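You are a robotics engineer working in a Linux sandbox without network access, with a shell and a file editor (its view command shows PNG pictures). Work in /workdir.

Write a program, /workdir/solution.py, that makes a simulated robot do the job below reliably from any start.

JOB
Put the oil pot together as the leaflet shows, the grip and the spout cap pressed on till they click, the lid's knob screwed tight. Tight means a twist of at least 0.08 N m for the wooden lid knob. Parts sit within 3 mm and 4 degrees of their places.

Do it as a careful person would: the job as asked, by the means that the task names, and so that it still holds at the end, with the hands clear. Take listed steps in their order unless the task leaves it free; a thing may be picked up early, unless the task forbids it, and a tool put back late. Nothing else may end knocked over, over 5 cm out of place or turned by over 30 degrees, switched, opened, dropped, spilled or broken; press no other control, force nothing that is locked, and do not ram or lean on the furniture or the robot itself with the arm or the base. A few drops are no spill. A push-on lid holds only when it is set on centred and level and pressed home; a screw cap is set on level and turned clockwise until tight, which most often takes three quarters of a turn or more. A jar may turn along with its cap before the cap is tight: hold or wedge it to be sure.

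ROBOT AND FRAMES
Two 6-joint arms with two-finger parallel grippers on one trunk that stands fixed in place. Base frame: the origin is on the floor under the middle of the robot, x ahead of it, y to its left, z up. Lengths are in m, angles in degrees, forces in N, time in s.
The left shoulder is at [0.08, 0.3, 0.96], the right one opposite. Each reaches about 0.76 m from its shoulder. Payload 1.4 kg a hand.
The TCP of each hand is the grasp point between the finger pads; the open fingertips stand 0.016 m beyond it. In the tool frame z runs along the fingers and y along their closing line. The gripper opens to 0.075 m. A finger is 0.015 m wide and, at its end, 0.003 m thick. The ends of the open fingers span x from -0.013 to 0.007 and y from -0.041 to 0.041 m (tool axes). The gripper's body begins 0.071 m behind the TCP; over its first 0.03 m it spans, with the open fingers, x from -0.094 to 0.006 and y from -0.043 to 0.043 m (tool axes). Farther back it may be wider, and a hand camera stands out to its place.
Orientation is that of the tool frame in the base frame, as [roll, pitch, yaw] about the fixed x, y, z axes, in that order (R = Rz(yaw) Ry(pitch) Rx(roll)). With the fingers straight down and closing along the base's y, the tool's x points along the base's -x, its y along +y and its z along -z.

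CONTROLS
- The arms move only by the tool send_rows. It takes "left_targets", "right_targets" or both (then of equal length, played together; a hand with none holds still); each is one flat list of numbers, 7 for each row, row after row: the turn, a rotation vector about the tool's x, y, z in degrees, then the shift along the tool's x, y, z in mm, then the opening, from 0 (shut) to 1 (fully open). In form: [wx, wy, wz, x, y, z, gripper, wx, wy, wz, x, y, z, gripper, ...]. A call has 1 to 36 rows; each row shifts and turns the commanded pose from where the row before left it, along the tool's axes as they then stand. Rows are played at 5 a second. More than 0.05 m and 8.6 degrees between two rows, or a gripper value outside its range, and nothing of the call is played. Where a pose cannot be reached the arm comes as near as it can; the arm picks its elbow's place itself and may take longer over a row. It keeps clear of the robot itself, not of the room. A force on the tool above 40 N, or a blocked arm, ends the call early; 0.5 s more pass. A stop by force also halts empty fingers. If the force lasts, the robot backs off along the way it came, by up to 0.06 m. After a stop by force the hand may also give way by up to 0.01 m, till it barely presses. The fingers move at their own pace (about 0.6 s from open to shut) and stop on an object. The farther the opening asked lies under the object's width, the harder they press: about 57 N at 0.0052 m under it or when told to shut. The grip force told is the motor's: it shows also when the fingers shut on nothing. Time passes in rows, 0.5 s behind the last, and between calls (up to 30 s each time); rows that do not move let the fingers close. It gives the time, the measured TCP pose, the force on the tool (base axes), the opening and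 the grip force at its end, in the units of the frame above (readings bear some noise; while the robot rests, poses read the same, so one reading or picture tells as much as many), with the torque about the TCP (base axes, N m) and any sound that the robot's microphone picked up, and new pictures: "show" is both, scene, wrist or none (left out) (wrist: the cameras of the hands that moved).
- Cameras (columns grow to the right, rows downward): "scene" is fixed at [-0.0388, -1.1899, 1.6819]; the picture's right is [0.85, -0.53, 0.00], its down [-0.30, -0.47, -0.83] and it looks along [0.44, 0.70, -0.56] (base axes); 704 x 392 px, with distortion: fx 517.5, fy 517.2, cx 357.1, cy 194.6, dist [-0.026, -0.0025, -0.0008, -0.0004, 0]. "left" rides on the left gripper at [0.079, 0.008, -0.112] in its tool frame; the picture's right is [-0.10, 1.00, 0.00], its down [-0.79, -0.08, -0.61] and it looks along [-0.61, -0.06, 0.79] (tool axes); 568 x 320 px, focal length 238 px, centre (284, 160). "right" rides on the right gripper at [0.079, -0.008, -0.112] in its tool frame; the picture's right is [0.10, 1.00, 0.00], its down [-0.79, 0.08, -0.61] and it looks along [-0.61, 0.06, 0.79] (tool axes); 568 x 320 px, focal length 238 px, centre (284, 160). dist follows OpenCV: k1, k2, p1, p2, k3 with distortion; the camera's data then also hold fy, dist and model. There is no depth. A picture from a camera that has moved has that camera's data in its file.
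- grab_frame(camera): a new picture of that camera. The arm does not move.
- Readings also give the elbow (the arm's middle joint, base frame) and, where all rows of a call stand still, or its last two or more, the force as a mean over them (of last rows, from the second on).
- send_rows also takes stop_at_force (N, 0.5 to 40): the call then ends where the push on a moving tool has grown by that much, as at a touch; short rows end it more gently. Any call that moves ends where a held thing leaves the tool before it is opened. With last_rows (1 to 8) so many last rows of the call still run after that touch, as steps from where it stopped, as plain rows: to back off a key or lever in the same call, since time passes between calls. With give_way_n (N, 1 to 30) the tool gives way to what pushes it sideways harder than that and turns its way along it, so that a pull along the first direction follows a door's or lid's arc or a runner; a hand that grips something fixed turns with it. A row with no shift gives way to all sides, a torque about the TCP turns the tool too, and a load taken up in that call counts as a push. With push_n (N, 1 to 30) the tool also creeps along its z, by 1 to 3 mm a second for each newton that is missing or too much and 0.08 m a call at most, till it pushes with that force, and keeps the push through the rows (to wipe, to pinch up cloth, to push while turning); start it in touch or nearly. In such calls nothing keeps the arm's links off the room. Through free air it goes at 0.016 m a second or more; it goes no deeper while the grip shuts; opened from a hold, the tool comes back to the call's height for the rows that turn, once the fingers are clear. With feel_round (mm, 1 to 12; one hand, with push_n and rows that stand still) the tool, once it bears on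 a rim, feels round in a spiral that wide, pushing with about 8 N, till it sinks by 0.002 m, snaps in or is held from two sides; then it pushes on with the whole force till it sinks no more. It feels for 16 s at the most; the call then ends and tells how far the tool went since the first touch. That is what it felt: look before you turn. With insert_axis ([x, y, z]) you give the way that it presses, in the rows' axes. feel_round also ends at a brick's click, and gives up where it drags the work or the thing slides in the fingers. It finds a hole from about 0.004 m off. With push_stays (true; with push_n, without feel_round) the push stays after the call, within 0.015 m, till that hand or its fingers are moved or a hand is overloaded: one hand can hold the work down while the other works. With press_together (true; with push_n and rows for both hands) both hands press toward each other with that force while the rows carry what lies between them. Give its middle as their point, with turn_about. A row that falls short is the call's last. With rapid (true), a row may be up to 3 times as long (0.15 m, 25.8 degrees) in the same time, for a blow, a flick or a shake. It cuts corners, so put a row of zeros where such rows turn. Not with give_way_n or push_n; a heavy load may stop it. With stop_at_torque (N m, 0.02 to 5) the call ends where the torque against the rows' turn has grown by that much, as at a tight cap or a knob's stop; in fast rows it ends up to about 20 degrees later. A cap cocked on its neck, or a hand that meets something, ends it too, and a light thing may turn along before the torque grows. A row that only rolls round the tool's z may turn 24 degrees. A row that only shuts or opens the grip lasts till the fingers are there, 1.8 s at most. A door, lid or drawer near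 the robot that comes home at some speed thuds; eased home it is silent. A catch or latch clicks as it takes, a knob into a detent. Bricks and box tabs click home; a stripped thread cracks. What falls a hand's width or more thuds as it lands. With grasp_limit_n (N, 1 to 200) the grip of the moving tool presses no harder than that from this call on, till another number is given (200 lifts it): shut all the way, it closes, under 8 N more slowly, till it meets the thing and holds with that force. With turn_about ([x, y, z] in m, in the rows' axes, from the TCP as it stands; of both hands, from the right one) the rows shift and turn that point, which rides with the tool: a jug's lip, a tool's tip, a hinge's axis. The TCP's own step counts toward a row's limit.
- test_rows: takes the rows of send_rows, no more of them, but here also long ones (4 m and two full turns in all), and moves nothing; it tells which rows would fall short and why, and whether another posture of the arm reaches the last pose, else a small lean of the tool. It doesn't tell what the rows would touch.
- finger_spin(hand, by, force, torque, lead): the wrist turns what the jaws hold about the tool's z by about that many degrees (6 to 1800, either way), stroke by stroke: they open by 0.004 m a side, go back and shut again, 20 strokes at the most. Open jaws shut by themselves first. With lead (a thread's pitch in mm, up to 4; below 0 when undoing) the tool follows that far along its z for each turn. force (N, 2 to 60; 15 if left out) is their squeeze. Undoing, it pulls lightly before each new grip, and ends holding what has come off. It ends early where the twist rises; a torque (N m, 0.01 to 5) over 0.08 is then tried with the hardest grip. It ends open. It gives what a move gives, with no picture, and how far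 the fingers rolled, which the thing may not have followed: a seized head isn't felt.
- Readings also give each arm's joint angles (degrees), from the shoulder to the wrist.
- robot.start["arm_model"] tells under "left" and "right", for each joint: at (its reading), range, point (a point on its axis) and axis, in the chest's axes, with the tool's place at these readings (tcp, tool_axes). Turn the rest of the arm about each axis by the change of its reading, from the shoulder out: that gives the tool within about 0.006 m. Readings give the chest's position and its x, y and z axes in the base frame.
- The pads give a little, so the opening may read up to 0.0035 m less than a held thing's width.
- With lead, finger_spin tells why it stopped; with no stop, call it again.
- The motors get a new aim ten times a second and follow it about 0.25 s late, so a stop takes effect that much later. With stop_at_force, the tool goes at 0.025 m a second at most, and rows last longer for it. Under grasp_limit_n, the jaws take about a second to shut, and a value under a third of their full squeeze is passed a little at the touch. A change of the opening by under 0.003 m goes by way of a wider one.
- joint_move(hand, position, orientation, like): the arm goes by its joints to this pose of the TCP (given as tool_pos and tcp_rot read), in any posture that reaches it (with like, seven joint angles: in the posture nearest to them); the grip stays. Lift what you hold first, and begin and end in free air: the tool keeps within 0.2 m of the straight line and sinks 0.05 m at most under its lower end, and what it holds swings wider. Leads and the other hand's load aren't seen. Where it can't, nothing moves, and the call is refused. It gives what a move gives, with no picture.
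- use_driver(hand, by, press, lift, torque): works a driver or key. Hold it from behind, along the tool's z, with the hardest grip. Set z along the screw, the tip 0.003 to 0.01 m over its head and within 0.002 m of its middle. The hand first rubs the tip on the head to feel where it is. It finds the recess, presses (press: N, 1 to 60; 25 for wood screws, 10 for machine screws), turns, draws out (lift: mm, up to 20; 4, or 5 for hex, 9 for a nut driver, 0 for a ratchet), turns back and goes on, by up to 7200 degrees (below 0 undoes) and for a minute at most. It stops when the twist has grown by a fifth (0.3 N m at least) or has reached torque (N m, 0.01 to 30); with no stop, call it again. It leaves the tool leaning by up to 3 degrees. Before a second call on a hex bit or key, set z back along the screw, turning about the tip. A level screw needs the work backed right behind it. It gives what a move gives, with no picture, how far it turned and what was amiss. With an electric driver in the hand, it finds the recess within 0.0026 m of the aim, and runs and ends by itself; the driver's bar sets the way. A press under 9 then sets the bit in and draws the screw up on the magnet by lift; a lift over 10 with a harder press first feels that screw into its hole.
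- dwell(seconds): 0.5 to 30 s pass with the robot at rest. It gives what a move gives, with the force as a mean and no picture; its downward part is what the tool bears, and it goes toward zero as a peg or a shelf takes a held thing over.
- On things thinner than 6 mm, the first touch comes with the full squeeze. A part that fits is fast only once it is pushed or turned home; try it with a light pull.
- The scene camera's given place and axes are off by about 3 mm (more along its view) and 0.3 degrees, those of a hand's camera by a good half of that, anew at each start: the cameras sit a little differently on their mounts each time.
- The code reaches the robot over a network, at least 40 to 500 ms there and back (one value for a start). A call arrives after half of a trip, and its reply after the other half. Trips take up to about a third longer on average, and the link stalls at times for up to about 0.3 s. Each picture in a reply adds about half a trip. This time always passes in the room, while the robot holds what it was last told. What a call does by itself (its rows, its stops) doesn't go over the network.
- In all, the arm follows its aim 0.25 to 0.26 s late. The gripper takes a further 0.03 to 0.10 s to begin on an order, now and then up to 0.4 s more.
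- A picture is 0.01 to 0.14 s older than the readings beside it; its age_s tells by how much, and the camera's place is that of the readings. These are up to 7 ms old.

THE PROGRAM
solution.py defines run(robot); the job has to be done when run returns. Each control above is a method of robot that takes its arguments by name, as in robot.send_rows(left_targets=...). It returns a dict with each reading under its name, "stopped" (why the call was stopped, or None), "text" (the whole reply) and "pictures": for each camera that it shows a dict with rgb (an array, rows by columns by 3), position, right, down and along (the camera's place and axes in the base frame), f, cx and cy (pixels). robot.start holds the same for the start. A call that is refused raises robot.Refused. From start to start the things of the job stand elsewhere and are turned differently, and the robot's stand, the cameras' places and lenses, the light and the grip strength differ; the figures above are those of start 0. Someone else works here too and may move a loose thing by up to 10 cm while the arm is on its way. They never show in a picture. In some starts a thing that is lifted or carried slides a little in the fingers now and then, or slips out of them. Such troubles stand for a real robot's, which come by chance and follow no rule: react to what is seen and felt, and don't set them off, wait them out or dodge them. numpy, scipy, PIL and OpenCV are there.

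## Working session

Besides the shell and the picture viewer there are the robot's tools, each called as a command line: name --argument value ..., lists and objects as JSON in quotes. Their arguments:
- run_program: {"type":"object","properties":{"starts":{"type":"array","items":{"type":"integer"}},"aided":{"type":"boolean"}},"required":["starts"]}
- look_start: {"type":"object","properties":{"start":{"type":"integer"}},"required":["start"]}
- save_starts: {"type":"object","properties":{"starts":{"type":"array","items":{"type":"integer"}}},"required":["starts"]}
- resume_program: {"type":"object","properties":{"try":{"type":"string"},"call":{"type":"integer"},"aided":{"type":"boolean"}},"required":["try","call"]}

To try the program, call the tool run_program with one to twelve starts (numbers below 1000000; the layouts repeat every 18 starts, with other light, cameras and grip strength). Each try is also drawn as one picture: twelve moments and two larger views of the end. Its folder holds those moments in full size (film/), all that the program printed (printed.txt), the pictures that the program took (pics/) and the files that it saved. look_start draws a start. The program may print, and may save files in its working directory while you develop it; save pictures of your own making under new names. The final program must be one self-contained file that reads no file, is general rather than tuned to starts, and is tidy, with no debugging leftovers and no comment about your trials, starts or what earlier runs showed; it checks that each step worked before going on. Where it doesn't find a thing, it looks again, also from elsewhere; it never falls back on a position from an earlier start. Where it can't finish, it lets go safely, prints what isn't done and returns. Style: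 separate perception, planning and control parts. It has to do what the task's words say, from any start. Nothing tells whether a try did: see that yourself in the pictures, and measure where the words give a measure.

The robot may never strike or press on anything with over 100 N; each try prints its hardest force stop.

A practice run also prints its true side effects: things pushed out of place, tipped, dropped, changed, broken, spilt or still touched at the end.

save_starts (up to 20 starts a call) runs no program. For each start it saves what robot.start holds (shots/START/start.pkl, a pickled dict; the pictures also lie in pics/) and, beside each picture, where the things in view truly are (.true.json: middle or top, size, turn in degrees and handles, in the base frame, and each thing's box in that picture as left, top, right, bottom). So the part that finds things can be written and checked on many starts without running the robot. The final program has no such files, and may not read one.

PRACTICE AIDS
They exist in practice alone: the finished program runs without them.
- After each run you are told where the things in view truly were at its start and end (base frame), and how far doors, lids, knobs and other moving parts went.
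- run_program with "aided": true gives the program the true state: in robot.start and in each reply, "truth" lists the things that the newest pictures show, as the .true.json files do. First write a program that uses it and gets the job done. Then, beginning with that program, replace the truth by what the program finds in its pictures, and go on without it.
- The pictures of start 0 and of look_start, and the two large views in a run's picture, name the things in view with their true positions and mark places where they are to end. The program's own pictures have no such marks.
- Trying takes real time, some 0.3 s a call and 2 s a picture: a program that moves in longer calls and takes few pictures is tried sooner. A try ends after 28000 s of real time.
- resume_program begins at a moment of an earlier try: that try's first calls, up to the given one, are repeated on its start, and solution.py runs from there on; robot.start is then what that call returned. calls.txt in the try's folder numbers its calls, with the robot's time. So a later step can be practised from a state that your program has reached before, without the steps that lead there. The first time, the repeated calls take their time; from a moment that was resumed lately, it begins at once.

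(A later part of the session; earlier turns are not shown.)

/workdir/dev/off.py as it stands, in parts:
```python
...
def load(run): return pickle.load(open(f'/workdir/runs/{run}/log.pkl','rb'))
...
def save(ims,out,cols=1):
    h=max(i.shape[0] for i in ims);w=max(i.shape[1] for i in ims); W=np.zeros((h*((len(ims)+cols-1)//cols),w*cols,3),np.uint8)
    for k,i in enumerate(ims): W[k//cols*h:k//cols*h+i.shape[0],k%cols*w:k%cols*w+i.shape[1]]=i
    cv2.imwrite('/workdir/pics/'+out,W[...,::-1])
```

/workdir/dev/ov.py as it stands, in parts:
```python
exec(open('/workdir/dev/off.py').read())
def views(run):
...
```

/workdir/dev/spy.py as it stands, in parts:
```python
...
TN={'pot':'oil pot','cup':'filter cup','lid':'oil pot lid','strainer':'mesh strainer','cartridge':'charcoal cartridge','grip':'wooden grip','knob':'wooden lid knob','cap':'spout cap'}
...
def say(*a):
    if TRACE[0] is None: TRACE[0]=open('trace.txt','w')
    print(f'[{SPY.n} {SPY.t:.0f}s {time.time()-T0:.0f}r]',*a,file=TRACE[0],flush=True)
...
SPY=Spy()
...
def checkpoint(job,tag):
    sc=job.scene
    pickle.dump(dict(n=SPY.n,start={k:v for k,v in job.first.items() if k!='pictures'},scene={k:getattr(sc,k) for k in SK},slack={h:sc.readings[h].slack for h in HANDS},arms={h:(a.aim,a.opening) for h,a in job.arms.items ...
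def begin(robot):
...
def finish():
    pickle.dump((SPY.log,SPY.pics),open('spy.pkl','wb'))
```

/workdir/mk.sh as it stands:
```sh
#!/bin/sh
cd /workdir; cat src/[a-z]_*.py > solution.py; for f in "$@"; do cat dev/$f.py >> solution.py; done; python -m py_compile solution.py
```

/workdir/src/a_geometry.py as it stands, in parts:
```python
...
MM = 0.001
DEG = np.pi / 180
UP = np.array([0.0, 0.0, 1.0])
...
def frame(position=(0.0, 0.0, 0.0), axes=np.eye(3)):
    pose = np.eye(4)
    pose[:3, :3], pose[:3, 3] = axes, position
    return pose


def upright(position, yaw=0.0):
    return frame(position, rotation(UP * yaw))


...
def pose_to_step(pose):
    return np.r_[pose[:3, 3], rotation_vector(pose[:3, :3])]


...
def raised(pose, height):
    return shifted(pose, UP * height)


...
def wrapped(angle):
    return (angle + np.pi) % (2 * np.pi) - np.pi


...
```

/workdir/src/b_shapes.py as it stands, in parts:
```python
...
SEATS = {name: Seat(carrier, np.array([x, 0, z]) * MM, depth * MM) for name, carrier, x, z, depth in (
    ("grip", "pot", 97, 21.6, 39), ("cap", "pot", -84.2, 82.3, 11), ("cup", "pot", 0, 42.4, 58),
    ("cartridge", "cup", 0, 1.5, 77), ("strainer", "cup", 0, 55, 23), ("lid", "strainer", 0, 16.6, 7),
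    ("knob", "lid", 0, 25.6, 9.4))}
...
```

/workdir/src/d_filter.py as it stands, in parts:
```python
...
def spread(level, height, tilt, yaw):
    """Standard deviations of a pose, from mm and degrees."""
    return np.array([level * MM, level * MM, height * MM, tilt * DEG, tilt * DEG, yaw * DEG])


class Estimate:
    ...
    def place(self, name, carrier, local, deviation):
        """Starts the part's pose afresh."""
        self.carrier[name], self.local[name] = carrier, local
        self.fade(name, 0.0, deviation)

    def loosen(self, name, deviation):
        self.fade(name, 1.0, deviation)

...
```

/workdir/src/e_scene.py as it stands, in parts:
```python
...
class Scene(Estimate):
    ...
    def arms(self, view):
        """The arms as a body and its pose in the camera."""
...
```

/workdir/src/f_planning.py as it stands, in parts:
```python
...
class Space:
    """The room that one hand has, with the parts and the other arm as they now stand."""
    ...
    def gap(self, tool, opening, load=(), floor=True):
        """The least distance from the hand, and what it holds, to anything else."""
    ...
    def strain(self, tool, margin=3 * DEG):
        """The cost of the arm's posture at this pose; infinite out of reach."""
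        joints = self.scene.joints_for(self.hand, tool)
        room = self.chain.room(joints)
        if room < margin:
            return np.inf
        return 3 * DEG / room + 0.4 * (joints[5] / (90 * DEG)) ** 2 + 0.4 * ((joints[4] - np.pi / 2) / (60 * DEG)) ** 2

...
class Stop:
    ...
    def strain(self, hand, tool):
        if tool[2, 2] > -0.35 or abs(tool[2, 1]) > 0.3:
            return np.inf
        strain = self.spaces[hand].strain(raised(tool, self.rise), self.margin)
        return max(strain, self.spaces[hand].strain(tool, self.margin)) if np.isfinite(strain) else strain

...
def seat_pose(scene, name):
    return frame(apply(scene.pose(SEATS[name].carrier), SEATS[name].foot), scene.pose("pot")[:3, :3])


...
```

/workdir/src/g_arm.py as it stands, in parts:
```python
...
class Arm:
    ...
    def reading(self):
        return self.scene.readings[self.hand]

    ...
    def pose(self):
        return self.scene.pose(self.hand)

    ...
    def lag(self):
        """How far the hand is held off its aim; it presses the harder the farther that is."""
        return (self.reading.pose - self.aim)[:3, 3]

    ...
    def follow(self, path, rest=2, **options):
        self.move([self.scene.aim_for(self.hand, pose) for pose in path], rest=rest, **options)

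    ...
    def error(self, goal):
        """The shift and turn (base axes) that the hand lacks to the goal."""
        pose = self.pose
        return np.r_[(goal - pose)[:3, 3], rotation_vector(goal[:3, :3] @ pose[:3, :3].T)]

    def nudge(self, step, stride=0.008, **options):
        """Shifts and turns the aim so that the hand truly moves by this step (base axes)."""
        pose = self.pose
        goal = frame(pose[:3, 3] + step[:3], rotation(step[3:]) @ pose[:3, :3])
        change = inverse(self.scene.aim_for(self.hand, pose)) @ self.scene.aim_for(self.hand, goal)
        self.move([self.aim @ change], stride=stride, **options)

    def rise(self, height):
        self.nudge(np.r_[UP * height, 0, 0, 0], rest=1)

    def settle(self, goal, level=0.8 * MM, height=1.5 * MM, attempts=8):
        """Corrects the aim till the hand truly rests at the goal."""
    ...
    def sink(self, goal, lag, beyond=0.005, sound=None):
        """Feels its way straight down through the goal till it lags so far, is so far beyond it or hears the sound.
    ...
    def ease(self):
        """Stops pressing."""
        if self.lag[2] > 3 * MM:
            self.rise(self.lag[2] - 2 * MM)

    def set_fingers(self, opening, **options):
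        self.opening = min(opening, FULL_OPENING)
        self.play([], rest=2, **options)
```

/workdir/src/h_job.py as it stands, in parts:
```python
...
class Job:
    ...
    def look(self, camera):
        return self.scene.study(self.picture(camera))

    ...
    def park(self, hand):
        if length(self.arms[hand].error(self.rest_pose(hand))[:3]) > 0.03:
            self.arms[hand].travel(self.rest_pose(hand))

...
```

View /workdir/pics/ov.png

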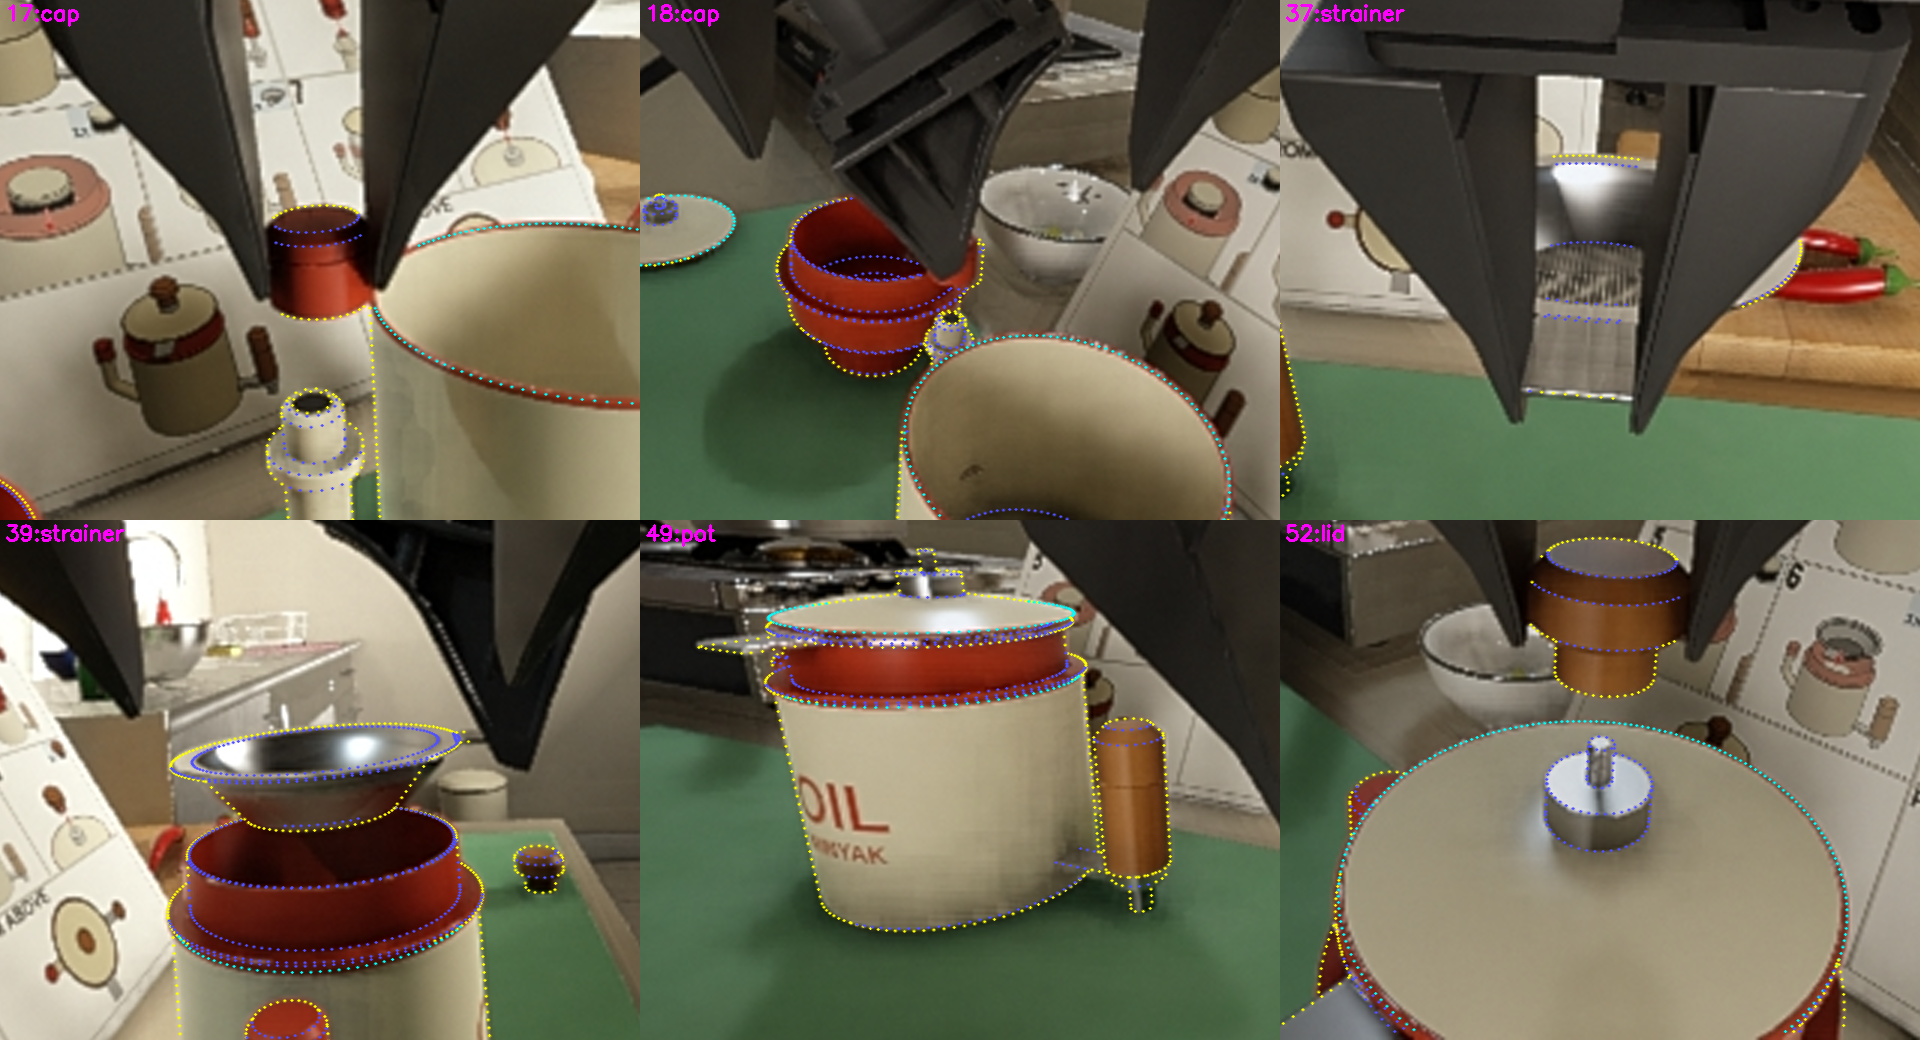

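```bash
cd /workdir && export OMP_NUM_THREADS=1; python dev/ov.py 009_start11 42:lid:raw 3:lid:raw 40:strainer 41:strainer
```

```text
(no output)
```

View /workdir/pics/ov.png

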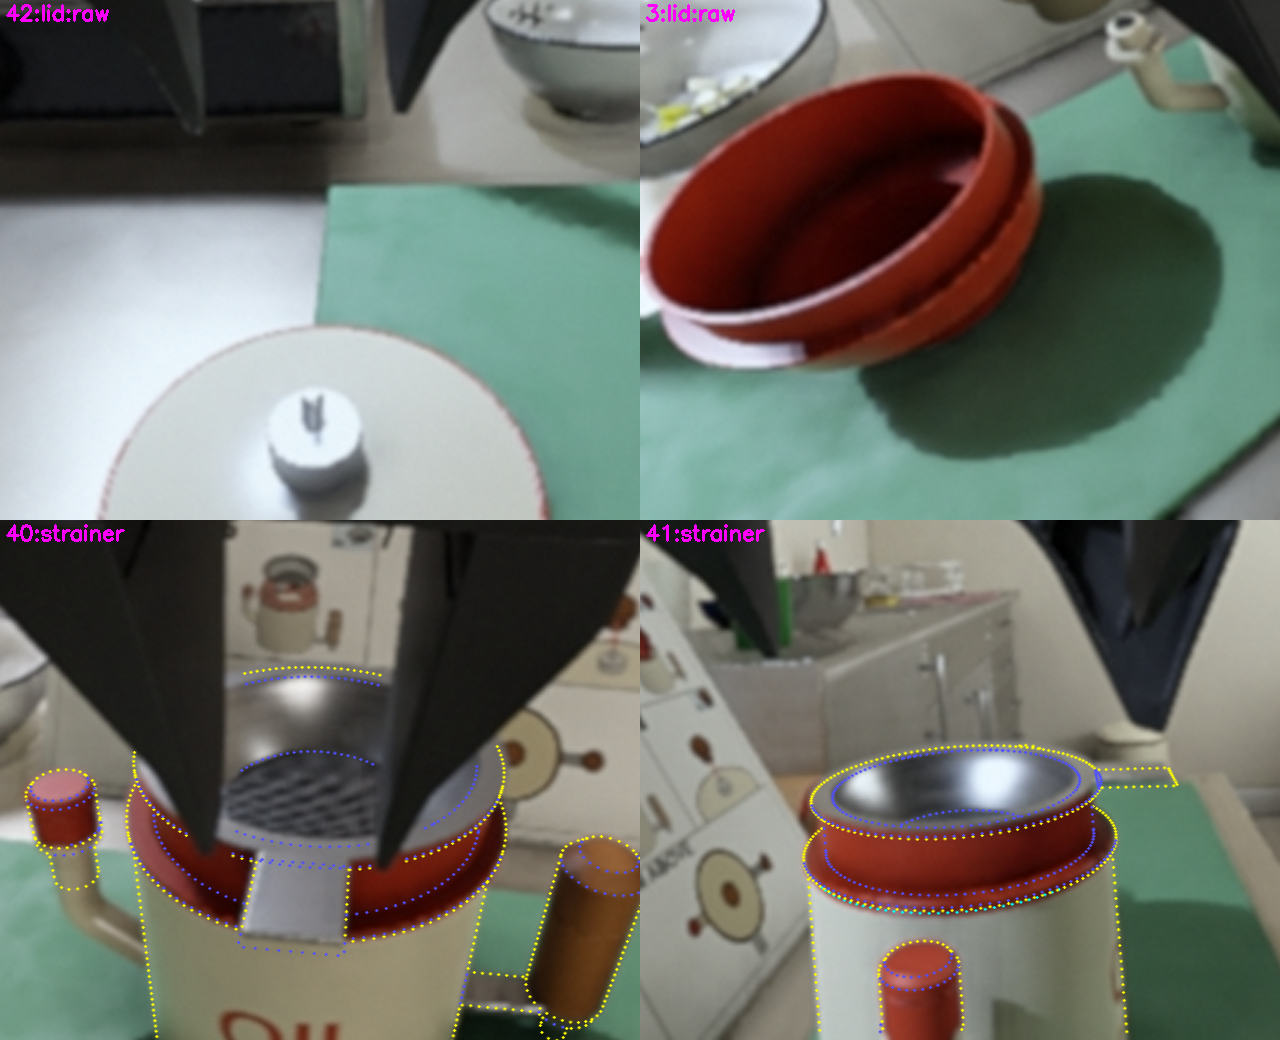

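```bash
cd /workdir && cat > dev/x3.py <<'EOF'
def about(tool,centre,a): return frame(centre)@upright((0,0,0),a)@frame(-centre)@tool
def run(robot):
    job=begin(robot); sc=job.scene
    try:
        tool,cams=job.extra; arm=job.arms[cams[0]]; H=arm.hand
        def T(tag):
            r=SPY.grab_frame(camera=H); t=SPY.truth
            say(tag,*[f"{n} {t[TN[n]]['centre']} y{t[TN[n]]['yaw']} t{t[TN[n]]['tilt']}" for n in('knob','lid','strainer','pot')],{k:v for k,v in t[TN['knob']].items() if k not in('name','centre','size','yaw','tilt','box')})
        T('over')
        h=arm.sink(tool,0.010); T('sunk'); job.look(cams[1]); job.park(cams[1])
        c=seat_pose(sc,'knob')[:3,3]; sp=Space(sc,H,['knob'])
        ok=[a for a in range(-90,91,5) if np.isfinite(sp.strain(about(tool,c,a*DEG),5*DEG)) and sp.gap(about(tool,c,a*DEG),0.05)>0.004]
        say('range',ok); lo,hi=max(min(ok),-50),min(max(ok),50)
        arm.set_fingers(0.0,grasp_limit_n=10)
        a=0
        for stroke in range(7):
            out=[]
            while a>lo+1:
                g0,g1=about(tool,c,a*DEG),about(tool,c,(a-10)*DEG); e=arm.error(g0); a-=10
                arm.nudge(np.r_[(g1-g0)[:2,3]+0.5*e[:2],0.6*(arm.lag[2]-0.012),0.5*e[3:5],-10*DEG],swing=4*DEG,rest=2)
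                e=arm.error(g1)/U
                out.append('%d: %.1f,%.1f,%.1f r%.1f,%.1f,%.1f L%.0f F%.0f M%.2f'%(a,*-e,arm.lag[2]*1000,arm.reading.force[2],SPY.last[H+'_moment'][2]))
            say(' | '.join(out)); T(f'stroke {stroke} w {arm.reading.opening*1000:.1f}')
            h=-arm.error(about(tool,c,a*DEG))[2]
            arm.ease(); arm.set_fingers(0.05)
            arm.follow([raised(about(tool,c,b*DEG),h) for b in np.arange(a+5,hi+1,5)]); a=hi
            arm.settle(raised(about(tool,c,a*DEG),h),1*MM,1.5*MM)
            T('back'); job.extra=(tool,cams,a,h); checkpoint(job,f'stroke{stroke}')
            arm.set_fingers(0.0,grasp_limit_n=10)
    except Exception: traceback.print_exc(); say(traceback.format_exc())
    finish()
EOF
./mk.sh spy x3; echo /workdir/runs/009_start1/ck_knob_over.pkl > dev/resume.txt; tail -2 runs/009_start1/calls.txt
```

```text
269 532.3 s send_rows
270 533.4 s send_rows
```

resume_program --try "009_start1" --call 270 --aided true

```text
start 1: the program ran to its end; ended at 779 s after 136 calls; force stops 0; side effects: op lid is still touched; op knob is still touched; picture: runs/010_start1/film.png
truly, at the start (base frame, m): oil pot middle [0.496, 0.007, 0.838], turned -91.0 degrees; filter cup middle [0.508, 0.208, 0.827], turned -91.0 degrees; charcoal cartridge middle [0.411, -0.347, 0.809], turned -106.0 degrees; mesh strainer middle [0.49, -0.191, 0.8], turned -91.0 degrees; oil pot lid middle [0.408, 0.4, 0.805], turned -101.0 degrees; wooden lid knob middle [0.378, -0.249, 0.801], turned 36.0 degrees; wooden grip middle [0.362, 0.077, 0.821], turned 93.0 degrees; spout cap middle [0.393, 0.019, 0.797], turned -51.0 degrees; chilli middle [0.645, -0.3, 0.813], turned -96.0 degrees; chilli middle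 [0.685, -0.3, 0.812], turned -82.0 degrees; green prep board middle [0.466, 0.014, 0.784], turned -91.0 degrees; garlic bulb middle [0.75, -0.25, 0.828], turned -90.0 degrees; wooden board middle [0.75, -0.295, 0.791], turned 0.0 degrees; oil pot leaflet middle [0.715, -0.005, 0.9], turned -90.0 degrees; dry goods cupboard door middle [0.369, -0.246, 0.448], turned to 0.0 degrees (shut 0.0, open 108.0); ginger root middle [0.84, -0.295, 0.816], turned -70.0 degrees
truly, at the end (base frame, m): oil pot middle [0.492, 0.011, 0.838], turned -89.0 degrees; filter cup middle [0.49, 0.017, 0.871], turned -112.0 degrees; mesh strainer middle [0.478, 0.018, 0.9], turned -99.0 degrees; oil pot lid middle [0.491, 0.017, 0.924], turned 87.0 degrees; wooden lid knob middle [0.491, 0.017, 0.947], turned 131.0 degrees; wooden grip middle [0.494, -0.079, 0.843], turned 65.0 degrees; spout cap middle [0.489, 0.102, 0.879], turned -74.0 degrees; green prep board middle [0.466, 0.014, 0.784], turned -91.0 degrees; oil pot leaflet middle [0.715, -0.005, 0.9], turned -90.0 degrees; white bowl with a dark rim middle [0.68, 0.25, 0.81], turned -90.0 degrees; chilli middle [0.645, -0.3, 0.813], turned -96.0 degrees; garlic bulb middle [0.75, -0.25, 0.828], turned -90.0 degrees; chilli middle [0.685, -0.3, 0.812], turned -82.0 degrees; wooden board middle [0.75, -0.295, 0.791], turned 0.0 degrees; second drawer middle [0.571, 0.182, 0.553], slid to 0.0 (shut 0.0, open 0.475); right knob of the stove middle [0.625, 0.6, 0.832], turned to 0.0 degrees (shut 0.0, open 160.0)
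truly, parts that move: dry goods cupboard door turns from 0 (shut) to 108 (open) degrees: 0 at the start, 0 to 0 on the way, 0 at the end; right knob of the stove turns from 0 (shut) to 160 (open) degrees: 0 at the start, 0 to 0 on the way, 0 at the end; top drawer slides from 0 (shut) to 475 (open) mm: 0 at the start, 0 to 0 on the way, 0 at the end; second drawer slides from 0 (shut) to 475 (open) mm: 0 at the start, 0 to 0 on the way, 0 at the end; third drawer slides from 0 (shut) to 475 (open) mm: 0 at the start, 0 to 0 on the way, 0 at the end; right pan cupboard door turns from 0 (shut) to 108 (open) degrees: 0 at the start, 0 to 0 on the way, 0 at the end
```

```bash
cd /workdir; cat $(ls -d runs/* | tail -1)/trace.txt | cut -c1-700
```

```text
[272 535s 706r] over knob [0.492, 0.016, 0.96] y63.0 t1 lid [0.492, 0.016, 0.924] y-148.0 t0 strainer [0.477, 0.016, 0.9] y-88.0 t0 pot [0.491, 0.01, 0.838] y-88.0 t0 {'foot_top_z': [0.947, 0.974]}
[279 543s 731r]   sink 2.4 0.3,-0.4,7.6 L2 F2 | 0.4,0.1,4.1 L2 F2 | 1.0,1.4,3.5 L4 F3 | 0.4,1.7,3.0 L5 F4 | 0.9,1.3,2.9 L7 F1 | 0.8,1.3,2.2 L10 F-2 | 0.9,1.2,2.4 L13 F4
[280 543s 733r] sunk knob [0.493, 0.018, 0.948] y63.0 t0 lid [0.493, 0.018, 0.924] y-148.0 t0 strainer [0.478, 0.017, 0.9] y-88.0 t0 pot [0.491, 0.01, 0.838] y-88.0 t0 {'foot_top_z': [0.935, 0.961]}
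[281 545s 739r] look 0 left pot+.65/17/1.0/.2/0 cup+.92/45/1.0/.2/1 stra+.67/42/1.0/.1/0 grip+.94/16/1.0/.1/0 knob+1.00/16/1.0/.1/0 cap+1.00/14/1.0/.3/1 lid+.54/44/1.0/.9/12
[282 551s 755r]   travel left [285.5 382.1 999.2] q [-19.  -3. 102.  74.  91.  -2.] err [-1.8  0.3  0.6  0.3  0.3  0.2]
[282 551s 755r] range [-55, -50, -45, -40, -35, -30, -25, -20, -15, -10, -5, 0, 5, 10, 15, 20, 25, 30, 35, 40, 45, 50, 55]
[283 552s 760r]   fingers right 0.0 -> 32.9 13.8
[288 562s 792r] -10: 0.9,0.7,2.2 r0.5,-0.8,0.9 L12 F2 M0.08 | -20: 1.4,0.4,2.4 r0.2,-0.5,0.7 L12 F-0 M0.09 | -30: 0.8,-0.1,2.5 r0.1,-0.3,0.5 L12 F3 M0.10 | -40: 0.0,0.7,2.5 r-0.0,-0.2,0.2 L12 F-2 M0.11 | -50: 0.8,-0.5,2.2 r0.0,-0.3,0.5 L12 F1 M0.06
[289 562s 795r] stroke 0 w 32.9 knob [0.493, 0.015, 0.948] y14.0 t0 lid [0.493, 0.015, 0.924] y-151.0 t0 strainer [0.479, 0.016, 0.9] y-89.0 t0 pot [0.491, 0.01, 0.838] y-88.0 t0 {'foot_top_z': [0.935, 0.961]}
[291 565s 804r]   fingers right 50.0 -> 49.5 0.0
[293 572s 810r]   settle right True [-0.5 -0.3 -1.1 -0.  -0.3  0.1]
[294 572s 812r] back knob [0.491, 0.014, 0.948] y13.0 t0 lid [0.491, 0.014, 0.924] y-152.0 t0 strainer [0.478, 0.015, 0.9] y-89.0 t0 pot [0.491, 0.01, 0.838] y-88.0 t0 {'foot_top_z': [0.935, 0.961]}
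[294 572s 812r] CHECKPOINT stroke0
[295 575s 817r]   fingers right 0.0 -> 33.3 8.1
[305 594s 878r] 40: 1.5,0.6,-1.6 r1.3,0.2,0.3 L6 F2 M0.05 | 30: 1.8,0.9,-2.2 r1.2,-0.4,0.4 L9 F4 M0.02 | 20: 2.0,1.0,-2.3 r0.3,-0.8,0.5 L11 F2 M0.06 | 10: 2.5,0.9,-2.7 r0.0,-0.7,0.4 L11 F3 M0.04 | 0: 2.6,0.7,-2.6 r-0.2,-0.7,0.1 L12 F4 M0.02 | -10: 2.3,0.2,-2.8 r0.0,-0.8,0.3 L12 F3 M0.03 | -20: 0.8,-0.3,-3.0 r-0.1,-0.2,0.2 L12 F3 M0.04 | -30: 0.5,-0.5,-3.1 r-0.1,-0.4,0.2 L12 F1 M0.04 | -40: 0.2,-0.4,-3.1 r-0.1,-0.2,0.1 L12 F3 M0.03 | -50: 0.2,-0.8,-3.4 r0.0,-0.1,0.2 L12 F0 M0.09
[306 594s 881r] stroke 1 w 33.3 knob [0.489, 0.014, 0.948] y-88.0 t0 lid [0.489, 0.014, 0.924] y-157.0 t0 strainer [0.477, 0.016, 0.9] y-90.0 t0 pot [0.491, 0.01, 0.838] y-88.0 t0 {'foot_top_z': [0.935, 0.961]}
[308 598s 889r]   fingers right 50.0 -> 50.0 0.0
[312 606s 896r]   settle right True [ 0.6 -0.1 -0.8 -0.1  0.  -0.5]
[313 606s 898r] back knob [0.488, 0.014, 0.948] y-88.0 t0 lid [0.488, 0.014, 0.924] y-157.0 t0 strainer [0.476, 0.015, 0.9] y-90.0 t0 pot [0.491, 0.01, 0.838] y-88.0 t0 {'foot_top_z': [0.935, 0.961]}
[313 606s 898r] CHECKPOINT stroke1
[314 609s 901r]   fingers right 0.0 -> 33.1 6.9
[324 628s 950r] 40: 1.1,0.6,-3.6 r1.2,-0.2,0.9 L6 F4 M0.06 | 30: 1.2,0.5,-4.2 r0.7,-0.5,0.6 L9 F4 M0.08 | 20: 1.3,0.3,-4.7 r0.6,-0.7,0.6 L10 F5 M0.04 | 10: 1.7,0.4,-4.9 r0.1,-0.5,0.6 L11 F4 M0.06 | 0: 2.0,0.4,-4.7 r-0.0,-0.9,0.5 L12 F4 M0.15 | -10: 2.5,-0.5,-5.5 r-0.2,-0.4,0.5 L11 F0 M0.10 | -20: 2.3,-0.2,-5.3 r0.2,-0.7,0.5 L12 F3 M0.04 | -30: 1.8,-0.2,-5.6 r-0.2,-0.6,0.3 L12 F0 M0.06 | -40: 1.6,-0.4,-5.6 r-0.1,-0.4,0.2 L12 F-0 M0.06 | -50: -0.2,-0.7,-5.4 r-0.2,0.3,0.1 L12 F-0 M0.05
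[325 628s 953r] stroke 2 w 33.0 knob [0.489, 0.014, 0.947] y170.0 t0 lid [0.489, 0.014, 0.924] y-161.0 t0 strainer [0.476, 0.015, 0.9] y-90.0 t0 pot [0.491, 0.01, 0.838] y-88.0 t0 {'foot_top_z': [0.934, 0.96]}
[327 632s 961r]   fingers right 50.0 -> 50.1 0.1
[329 638s 966r]   settle right True [ 0.7 -0.   0.2 -0.  -0.2 -0.2]
[330 638s 967r] back knob [0.488, 0.014, 0.947] y170.0 t0 lid [0.488, 0.014, 0.924] y-161.0 t0 strainer [0.476, 0.015, 0.9] y-91.0 t0 pot [0.491, 0.01, 0.838] y-88.0 t0 {'foot_top_z': [0.934, 0.96]}
[330 638s 967r] CHECKPOINT stroke2
[331 641s 971r]   fingers right 0.0 -> 33.0 11.6
[341 660s 1026r] 40: 0.4,1.5,-7.3 r1.2,-0.2,0.5 L7 F4 M0.04 | 30: 0.7,1.2,-7.6 r0.8,-0.2,0.7 L10 F4 M0.07 | 20: 1.4,0.7,-8.2 r0.2,-0.4,0.6 L11 F5 M0.03 | 10: 1.8,1.3,-8.2 r0.3,-0.7,0.3 L12 F5 M0.07 | 0: 2.1,0.9,-8.3 r0.0,-0.6,0.5 L12 F3 M0.04 | -10: 2.1,0.2,-8.2 r-0.1,-0.9,0.6 L12 F2 M0.09 | -20: 2.0,0.0,-8.4 r-0.1,-0.8,0.7 L12 F3 M0.09 | -30: 1.4,-0.8,-8.6 r-0.3,-0.7,0.3 L12 F0 M0.08 | -40: 0.9,-1.6,-8.7 r-0.2,-0.0,0.6 L12 F0 M0.03 | -50: 0.2,-1.2,-8.5 r-0.3,0.1,0.2 L12 F0 M0.04
[342 660s 1028r] stroke 3 w 32.7 knob [0.489, 0.014, 0.947] y69.0 t0 lid [0.489, 0.014, 0.924] y-165.0 t0 strainer [0.476, 0.015, 0.9] y-91.0 t0 pot [0.491, 0.01, 0.838] y-88.0 t0 {'foot_top_z': [0.934, 0.96]}
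[344 664s 1036r]   fingers right 50.0 -> 50.1 0.0
[347 672s 1042r]   settle right True [-0.3  0.5  0.4  0.1  0.  -0.2]
[348 672s 1043r] back knob [0.488, 0.014, 0.947] y69.0 t0 lid [0.488, 0.014, 0.924] y-165.0 t0 strainer [0.476, 0.015, 0.9] y-91.0 t0 pot [0.491, 0.01, 0.838] y-88.0 t0 {'foot_top_z': [0.934, 0.96]}
[348 672s 1043r] CHECKPOINT stroke3
[349 675s 1046r]   fingers right 0.0 -> 33.0 10.3
[359 694s 1094r] 40: 1.5,0.6,-12.6 r1.3,-0.3,0.2 L6 F4 M0.04 | 30: 1.7,0.7,-13.1 r0.9,-0.6,0.4 L9 F5 M0.08 | 20: 2.0,0.8,-13.4 r0.6,-0.8,0.2 L11 F4 M0.06 | 10: 2.4,0.8,-13.7 r-0.1,-0.6,0.3 L11 F3 M0.03 | 0: 2.3,0.6,-13.9 r-0.1,-0.8,-0.2 L11 F1 M0.09 | -10: 1.6,0.2,-14.0 r-0.0,-0.9,0.0 L12 F1 M0.05 | -20: 1.6,-0.2,-13.8 r-0.1,-0.6,-0.1 L12 F1 M0.07 | -30: 0.2,-0.2,-14.0 r-0.3,-0.1,-0.1 L12 F0 M0.06 | -40: 0.4,-0.6,-14.1 r-0.2,0.1,-0.2 L12 F0 M0.06 | -50: 0.3,-0.7,-14.1 r-0.2,-0.0,-0.4 L12 F0 M0.06
[360 694s 1096r] stroke 4 w 32.5 knob [0.49, 0.014, 0.947] y-32.0 t0 lid [0.49, 0.014, 0.924] y-169.0 t0 strainer [0.477, 0.015, 0.9] y-91.0 t0 pot [0.491, 0.01, 0.838] y-88.0 t0 {'foot_top_z': [0.934, 0.96]}
[362 697s 1103r]   fingers right 50.0 -> 49.6 0.0
[365 705s 1113r]   settle right True [ 0.5  0.3  0.6  0.   0.1 -0.1]
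[366 705s 1114r] back knob [0.489, 0.014, 0.947] y-32.0 t0 lid [0.489, 0.014, 0.924] y-169.0 t0 strainer [0.476, 0.015, 0.9] y-91.0 t0 pot [0.491, 0.01, 0.838] y-88.0 t0 {'foot_top_z': [0.934, 0.96]}
[366 705s 1114r] CHECKPOINT stroke4
[367 708s 1120r]   fingers right 0.0 -> 32.2 14.4
[377 727s 1202r] 40: 2.8,0.1,-15.4 r1.3,-0.3,0.3 L8 F4 M0.05 | 30: 2.4,0.3,-15.6 r0.8,-0.4,0.1 L10 F3 M0.04 | 20: 2.3,0.2,-15.8 r0.4,-0.6,0.1 L11 F5 M0.07 | 10: 1.9,-0.1,-15.9 r0.0,-0.6,0.2 L12 F4 M0.06 | 0: 1.0,0.4,-16.0 r0.0,-0.2,0.3 L12 F4 M0.08 | -10: -0.7,-0.4,-16.2 r-0.3,-0.1,0.2 L12 F0 M0.06 | -20: -0.8,0.9,-16.3 r-0.3,-0.2,-0.1 L12 F0 M0.05 | -30: 0.2,0.0,-16.5 r-0.2,-0.2,0.1 L12 F1 M0.04 | -40: 0.6,-0.6,-16.2 r-0.2,-0.1,-0.1 L12 F1 M0.04 | -50: 0.1,-1.3,-16.4 r-0.2,-0.0,0.1 L12 F0 M0.06
[378 727s 1204r] stroke 5 w 32.2 knob [0.489, 0.014, 0.947] y-132.0 t0 lid [0.489, 0.014, 0.924] y134.0 t0 strainer [0.476, 0.016, 0.9] y-97.0 t0 pot [0.492, 0.01, 0.838] y-89.0 t0 {'foot_top_z': [0.934, 0.96]}
[380 731s 1215r]   fingers right 50.0 -> 50.2 0.1
[386 742s 1240r]   settle right True [-0.1 -0.2  0.1 -0.2  0.1 -0. ]
[387 742s 1241r] back knob [0.491, 0.015, 0.947] y-130.0 t0 lid [0.491, 0.015, 0.924] y135.0 t0 strainer [0.476, 0.017, 0.9] y-97.0 t0 pot [0.492, 0.01, 0.838] y-89.0 t0 {'foot_top_z': [0.934, 0.96]}
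[387 742s 1241r] CHECKPOINT stroke5
[388 745s 1249r]   fingers right 0.0 -> 32.3 14.4
[398 764s 1304r] 40: 1.3,-1.4,-15.2 r0.9,-0.2,0.2 L10 F4 M0.07 | 30: 1.5,-1.1,-15.6 r0.7,-0.4,-0.0 L11 F5 M0.08 | 20: 1.1,-0.8,-15.9 r0.1,-0.1,0.1 L11 F4 M0.08 | 10: 1.0,-0.2,-16.1 r0.1,-0.4,0.0 L12 F5 M0.08 | 0: 1.1,-0.0,-16.2 r0.0,-0.1,0.2 L12 F5 M0.10 | -10: 0.1,-0.0,-16.3 r-0.1,-0.1,0.1 L12 F2 M0.14 | -20: -0.6,-0.9,-16.5 r-0.0,-0.3,0.4 L12 F1 M0.10 | -30: -0.1,-0.1,-16.4 r-0.2,-0.1,0.5 L12 F1 M0.03 | -40: -0.8,-0.5,-16.4 r-0.2,-0.3,0.3 L12 F0 M0.10 | -50: -0.8,0.2,-16.4 r-0.1,-0.1,0.2 L12 F1 M0.04
[399 764s 1306r] stroke 6 w 32.3 knob [0.49, 0.015, 0.947] y130.0 t0 lid [0.49, 0.015, 0.924] y86.0 t0 strainer [0.478, 0.017, 0.9] y-99.0 t0 pot [0.492, 0.011, 0.838] y-89.0 t0 {'foot_top_z': [0.934, 0.96]}
[401 768s 1313r]   fingers right 50.0 -> 50.4 0.1
[404 775s 1325r]   settle right True [-0.2 -0.7 -0.8  0.1  0.1 -0.2]
[405 775s 1327r] back knob [0.493, 0.016, 0.947] y131.0 t0 lid [0.493, 0.016, 0.924] y87.0 t0 strainer [0.478, 0.017, 0.9] y-99.0 t0 pot [0.492, 0.011, 0.838] y-89.0 t0 {'foot_top_z': [0.934, 0.96]}
[405 775s 1327r] CHECKPOINT stroke6
[406 778s 1332r]   fingers right 0.0 -> 32.3 13.1
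```

```bash
cd /workdir && cat > /tmp/a.py <<'EOF'
exec(open('/workdir/dev/off.py').read())
L,P=pickle.load(open('/workdir/runs/010_start1/spy.pkl','rb'))
for r in L:
    if r['n'] in (292,293,295,296,297,347,349,350,351): print(r['n'],r['right_tool_pos'],r['right_gripper_width'],r['right_gripper_force'],r['right_force'],r.get('right_mean force'),r['right_moment'])
print([k for k in L[-1]]); print(L[-1]['text'][:1500])
ims=[]
for r in L[1:]:
    if r.get('pictures') and r['n'] in (280,281,294,313,330,348,366,387,405):
        c,p=list(r['pictures'].items())[0]; im=p['rgb'][90:230,200:400] if c=='right' else p['rgb'][30:170,190:390]
        im=np.ascontiguousarray(cv2.resize(np.array(im,np.uint8),None,fx=3,fy=3,interpolation=cv2.INTER_CUBIC)[::-1,::-1]); cv2.putText(im,str(r['n']),(5,20),0,0.7,(255,0,255),2); ims.append(im)
save(ims,'ov.png',3)
EOF
export OMP_NUM_THREADS=1; python /tmp/a.py
```

```text
292 [0.4859, 0.0127, 0.9646] 0.0495 0.0 [-3.9, -1.6, -1.3] [-8.19, -3.59, -2.72] [-0.05, -0.03, -0.02]
293 [0.4885, 0.0106, 0.9631] 0.0495 0.1 [-14.6, -6.9, -5.4] None [0.02, -0.08, -0.03]
295 [0.4885, 0.0107, 0.9589] 0.0333 8.1 [3.8, 2.2, 1.7] [5.07, 2.84, 1.75] [-0.03, 0.02, -0.01]
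296 [0.4874, 0.0124, 0.9588] 0.0333 8.1 [1.1, -0.2, 1.8] [2.9, 1.12, 2.36] [-0.01, -0.01, 0.05]
297 [0.4865, 0.0136, 0.9588] 0.0333 8.2 [2.5, 0.5, 3.1] [5.82, 2.59, 4.1] [0.05, 0.16, 0.02]
347 [0.4882, 0.0099, 0.9508] 0.0501 0.1 [2.0, 1.4, 1.5] None [-0.06, 0.01, -0.03]
349 [0.4876, 0.0091, 0.9478] 0.033 10.3 [-4.0, -2.2, -0.3] [-1.23, -0.25, 0.4] [0.03, -0.01, -0.04]
350 [0.4873, 0.0126, 0.9478] 0.033 10.3 [3.6, 1.3, 2.5] [7.71, 3.34, 3.75] [0.04, 0.13, 0.04]
351 [0.4863, 0.0135, 0.9479] 0.033 10.6 [2.9, 2.0, 3.4] [6.17, 2.79, 4.61] [0.02, -0.02, 0.08]
['stopped', 'text', 'time_s', 'left_tool_pos', 'left_tcp_rot', 'left_force', 'left_mean force', 'left_moment', 'left_gripper_width', 'left_gripper_force', 'left_joint angles', 'left_elbow', 'right_tool_pos', 'right_tcp_rot', 'right_force', 'right_mean force', 'right_moment', 'right_gripper_width', 'right_gripper_force', 'right_joint angles', 'right_elbow', "right joints allow a turn about the tool's z of", 'chest position', 'chest axes', 'truth', 'pictures', 'call', 'args', 'n']
time_s: 778.4
left_tool_pos: [0.2891, 0.3813, 0.9993]
left_tcp_rot: [179.1, 7.0, -162.9]
left_force: [0.1, 0.0, -0.3]
left_mean force: [-0.07, 0.04, 0.02]
left_moment: [0.01, 0.01, -0.02]
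left_gripper_width: 0.0748
left_gripper_force: 0.0
left_joint angles: [-18.7, -3.1, 0.0, 102.4, 73.6, 90.7, -1.6]
left_elbow: [0.0666, 0.3031, 1.225]
right_tool_pos: [0.4884, 0.0113, 0.9449]
right_tcp_rot: [179.6, 36.0, -95.2]
right_force: [4.7, 1.7, 2.5]
right_mean force: [2.6, 1.39, 1.77]
right_moment: [-0.11, 0.12, 0.0]
right_gripper_width: 0.0323
right_gripper_force: 13.1
right_joint angles: [30.5, 47.1, 0.0, 48.9, 61.4, 61.2, -48.6]
right_elbow: [0.2457, -0.1914, 1.1387]
right joints allow a turn about the tool's z of: [170.0, -70.0]
chest position: [-0.0, 0.0, 0.9601]
chest axes: [[1.0, 0.0, 0.0], [0.0, 1.0, 0.0], [0.0, 0.0, 1.0]]
```

View /workdir/pics/ov.png

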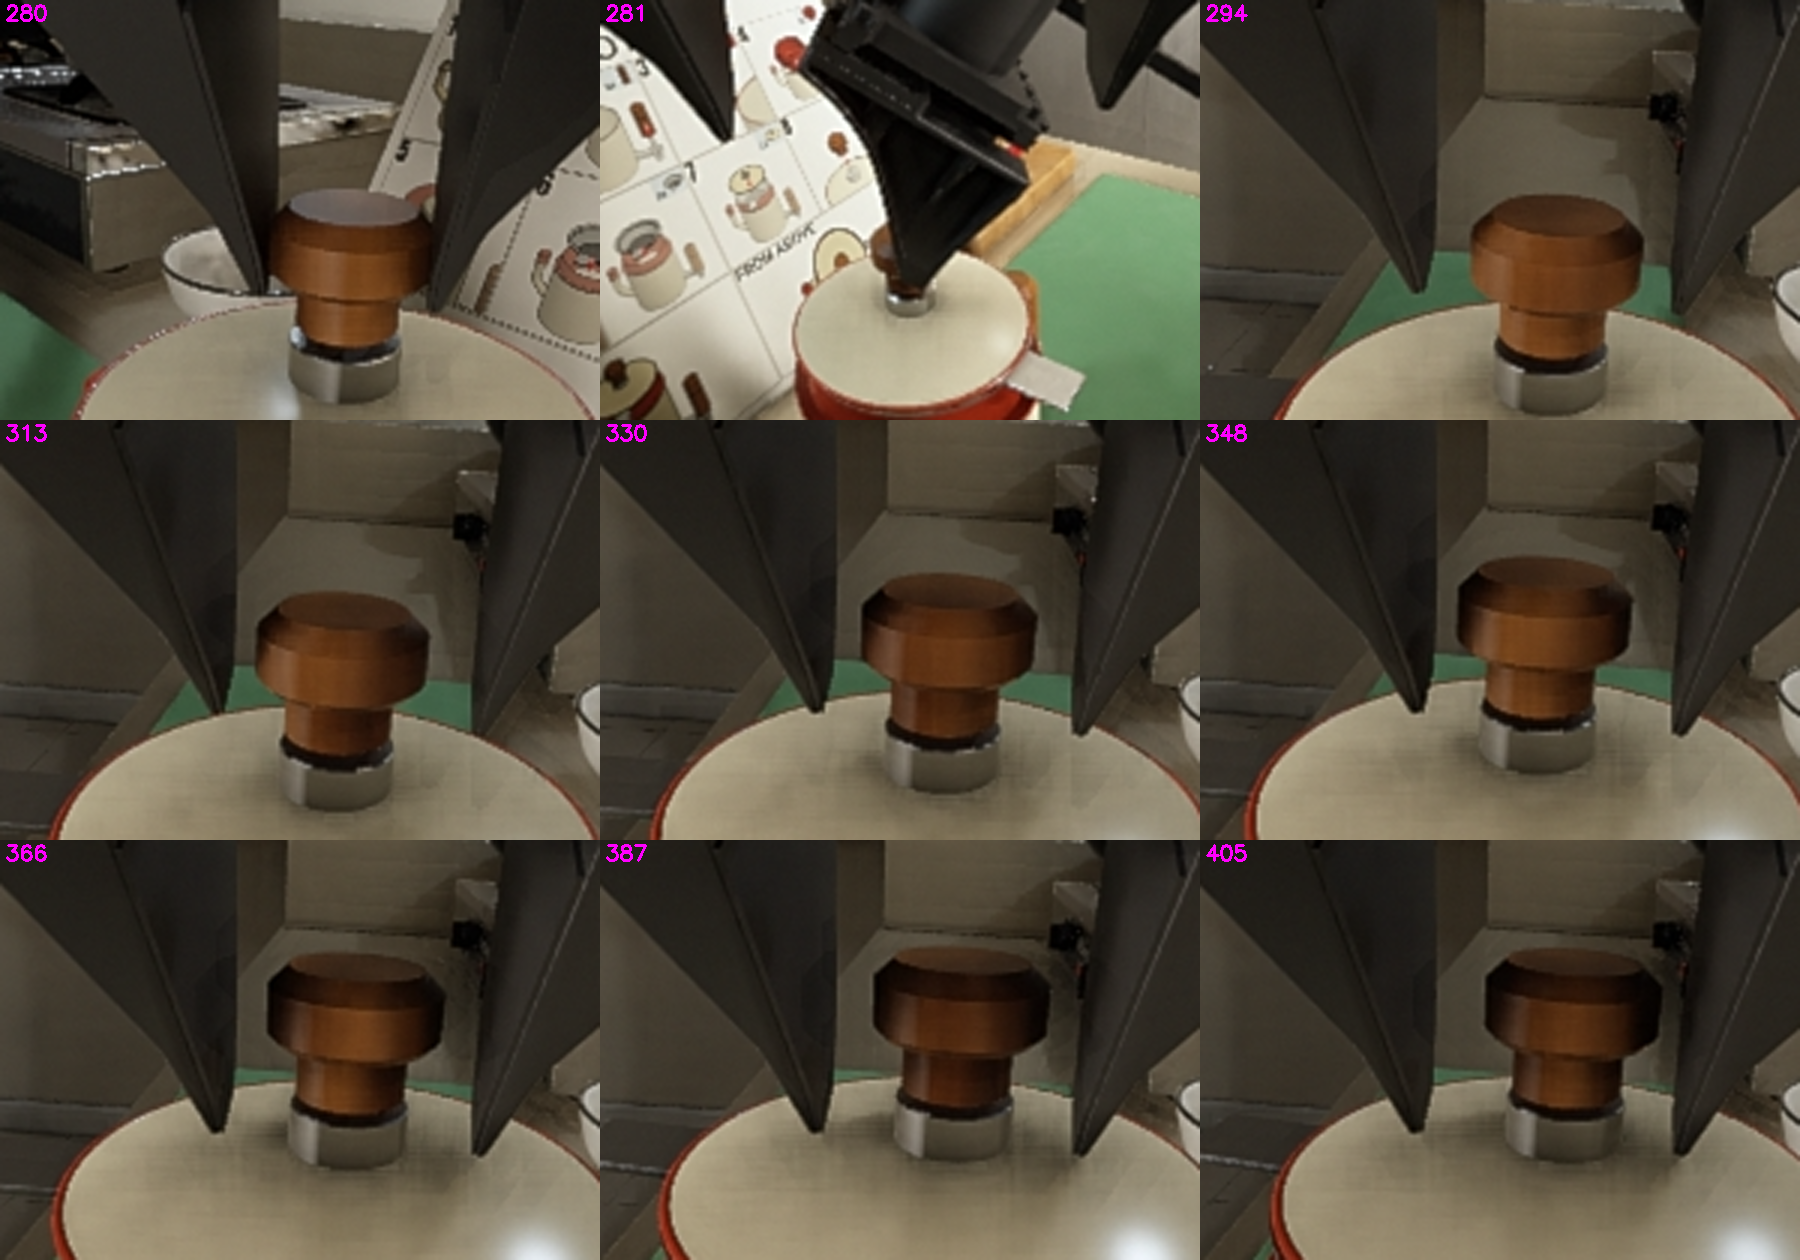

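```bash
cd /workdir && cat > dev/x3.py <<'EOF'
def about(tool,centre,a): return frame(centre)@upright((0,0,0),a)@frame(-centre)@tool
def run(robot):
    job=begin(robot); sc=job.scene
    try:
        tool,cams=job.extra; arm=job.arms[cams[0]]; H=arm.hand
        REL=[None,0]
        def T(tag,look=False):
            r=job.look(H) if look else SPY.grab_frame(camera=H); t=SPY.truth
            rel=t[TN['knob']]['yaw']-t[TN['lid']]['yaw']
            if REL[0] is not None: REL[1]+=wrapped((rel-REL[0])*DEG)/DEG
            REL[0]=rel
            say(tag,'REL',round(REL[1]),*[f"{n} {t[TN[n]]['centre']} y{t[TN[n]]['yaw']}" for n in('knob','lid','strainer','cup','pot')],t[TN['knob']]['foot_top_z'])
        h=arm.sink(tool,0.010); T('sunk'); job.park(cams[1])
        lo,hi=-55,50
        a=0
        for stroke in range(8):
            out=[]; c=sc.pose('knob')[:3,3]; p0=about(arm.pose,c,-a*DEG); press=0.028 if stroke<7 else 0.05
            p0[:3,:3]=tool[:3,:3]
            arm.rise(arm.lag[2]-press)
            while a>lo+1:
                d=min(15,a-lo)
                g0,g1=about(p0,c,a*DEG),about(p0,c,(a-d)*DEG); e=arm.error(g0); a-=d
                arm.nudge(np.r_[(g1-g0)[:2,3]+0.5*e[:2],0.6*(arm.lag[2]-press),0.5*e[3:5],-d*DEG])
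                e=arm.error(g1)/U
                out.append('%d: %.1f,%.1f,%.1f r%.1f,%.1f,%.1f L%.0f,%.0f,%.0f F%.0f M%.2f'%(a,*-e,*arm.lag*1000,arm.reading.force[2],SPY.last[H+'_moment'][2]))
                if stroke>=5: T(out.pop())
            say(' | '.join(out)); 
            if stroke<5: T(f'stroke {stroke} w {arm.reading.opening*1000:.1f}')
            arm.ease(); sc.place('knob','lid',frame(SEATS['knob'].foot+UP*MM),spread(0.3,1,0.3,1)); arm.set_fingers(0.05)
            if stroke==7: break
            arm.follow([raised(about(tool,c,b*DEG),0.003) for b in np.arange(a+7,hi+1,7)],rest=3); a=hi
            sc.loosen('cup',spread(1,0,0,0)); sc.loosen('lid',spread(1,0,0,0)); sc.loosen('strainer',spread(0.5,0,0,3)); sc.loosen('pot',spread(1,0,0,1))
            T('back',True); say('knob on lid',pose_to_step(sc.local['knob'])/U, 'lag',arm.lag*1000)
            arm.settle(raised(about(tool,c,a*DEG),0.002),1*MM,1.5*MM)
            arm.set_fingers(0.0,grasp_limit_n=40)
        arm.rise(0.03)
    except Exception: traceback.print_exc(); say(traceback.format_exc())
    finish()
EOF
./mk.sh spy x3
```

```text
(no output)
```

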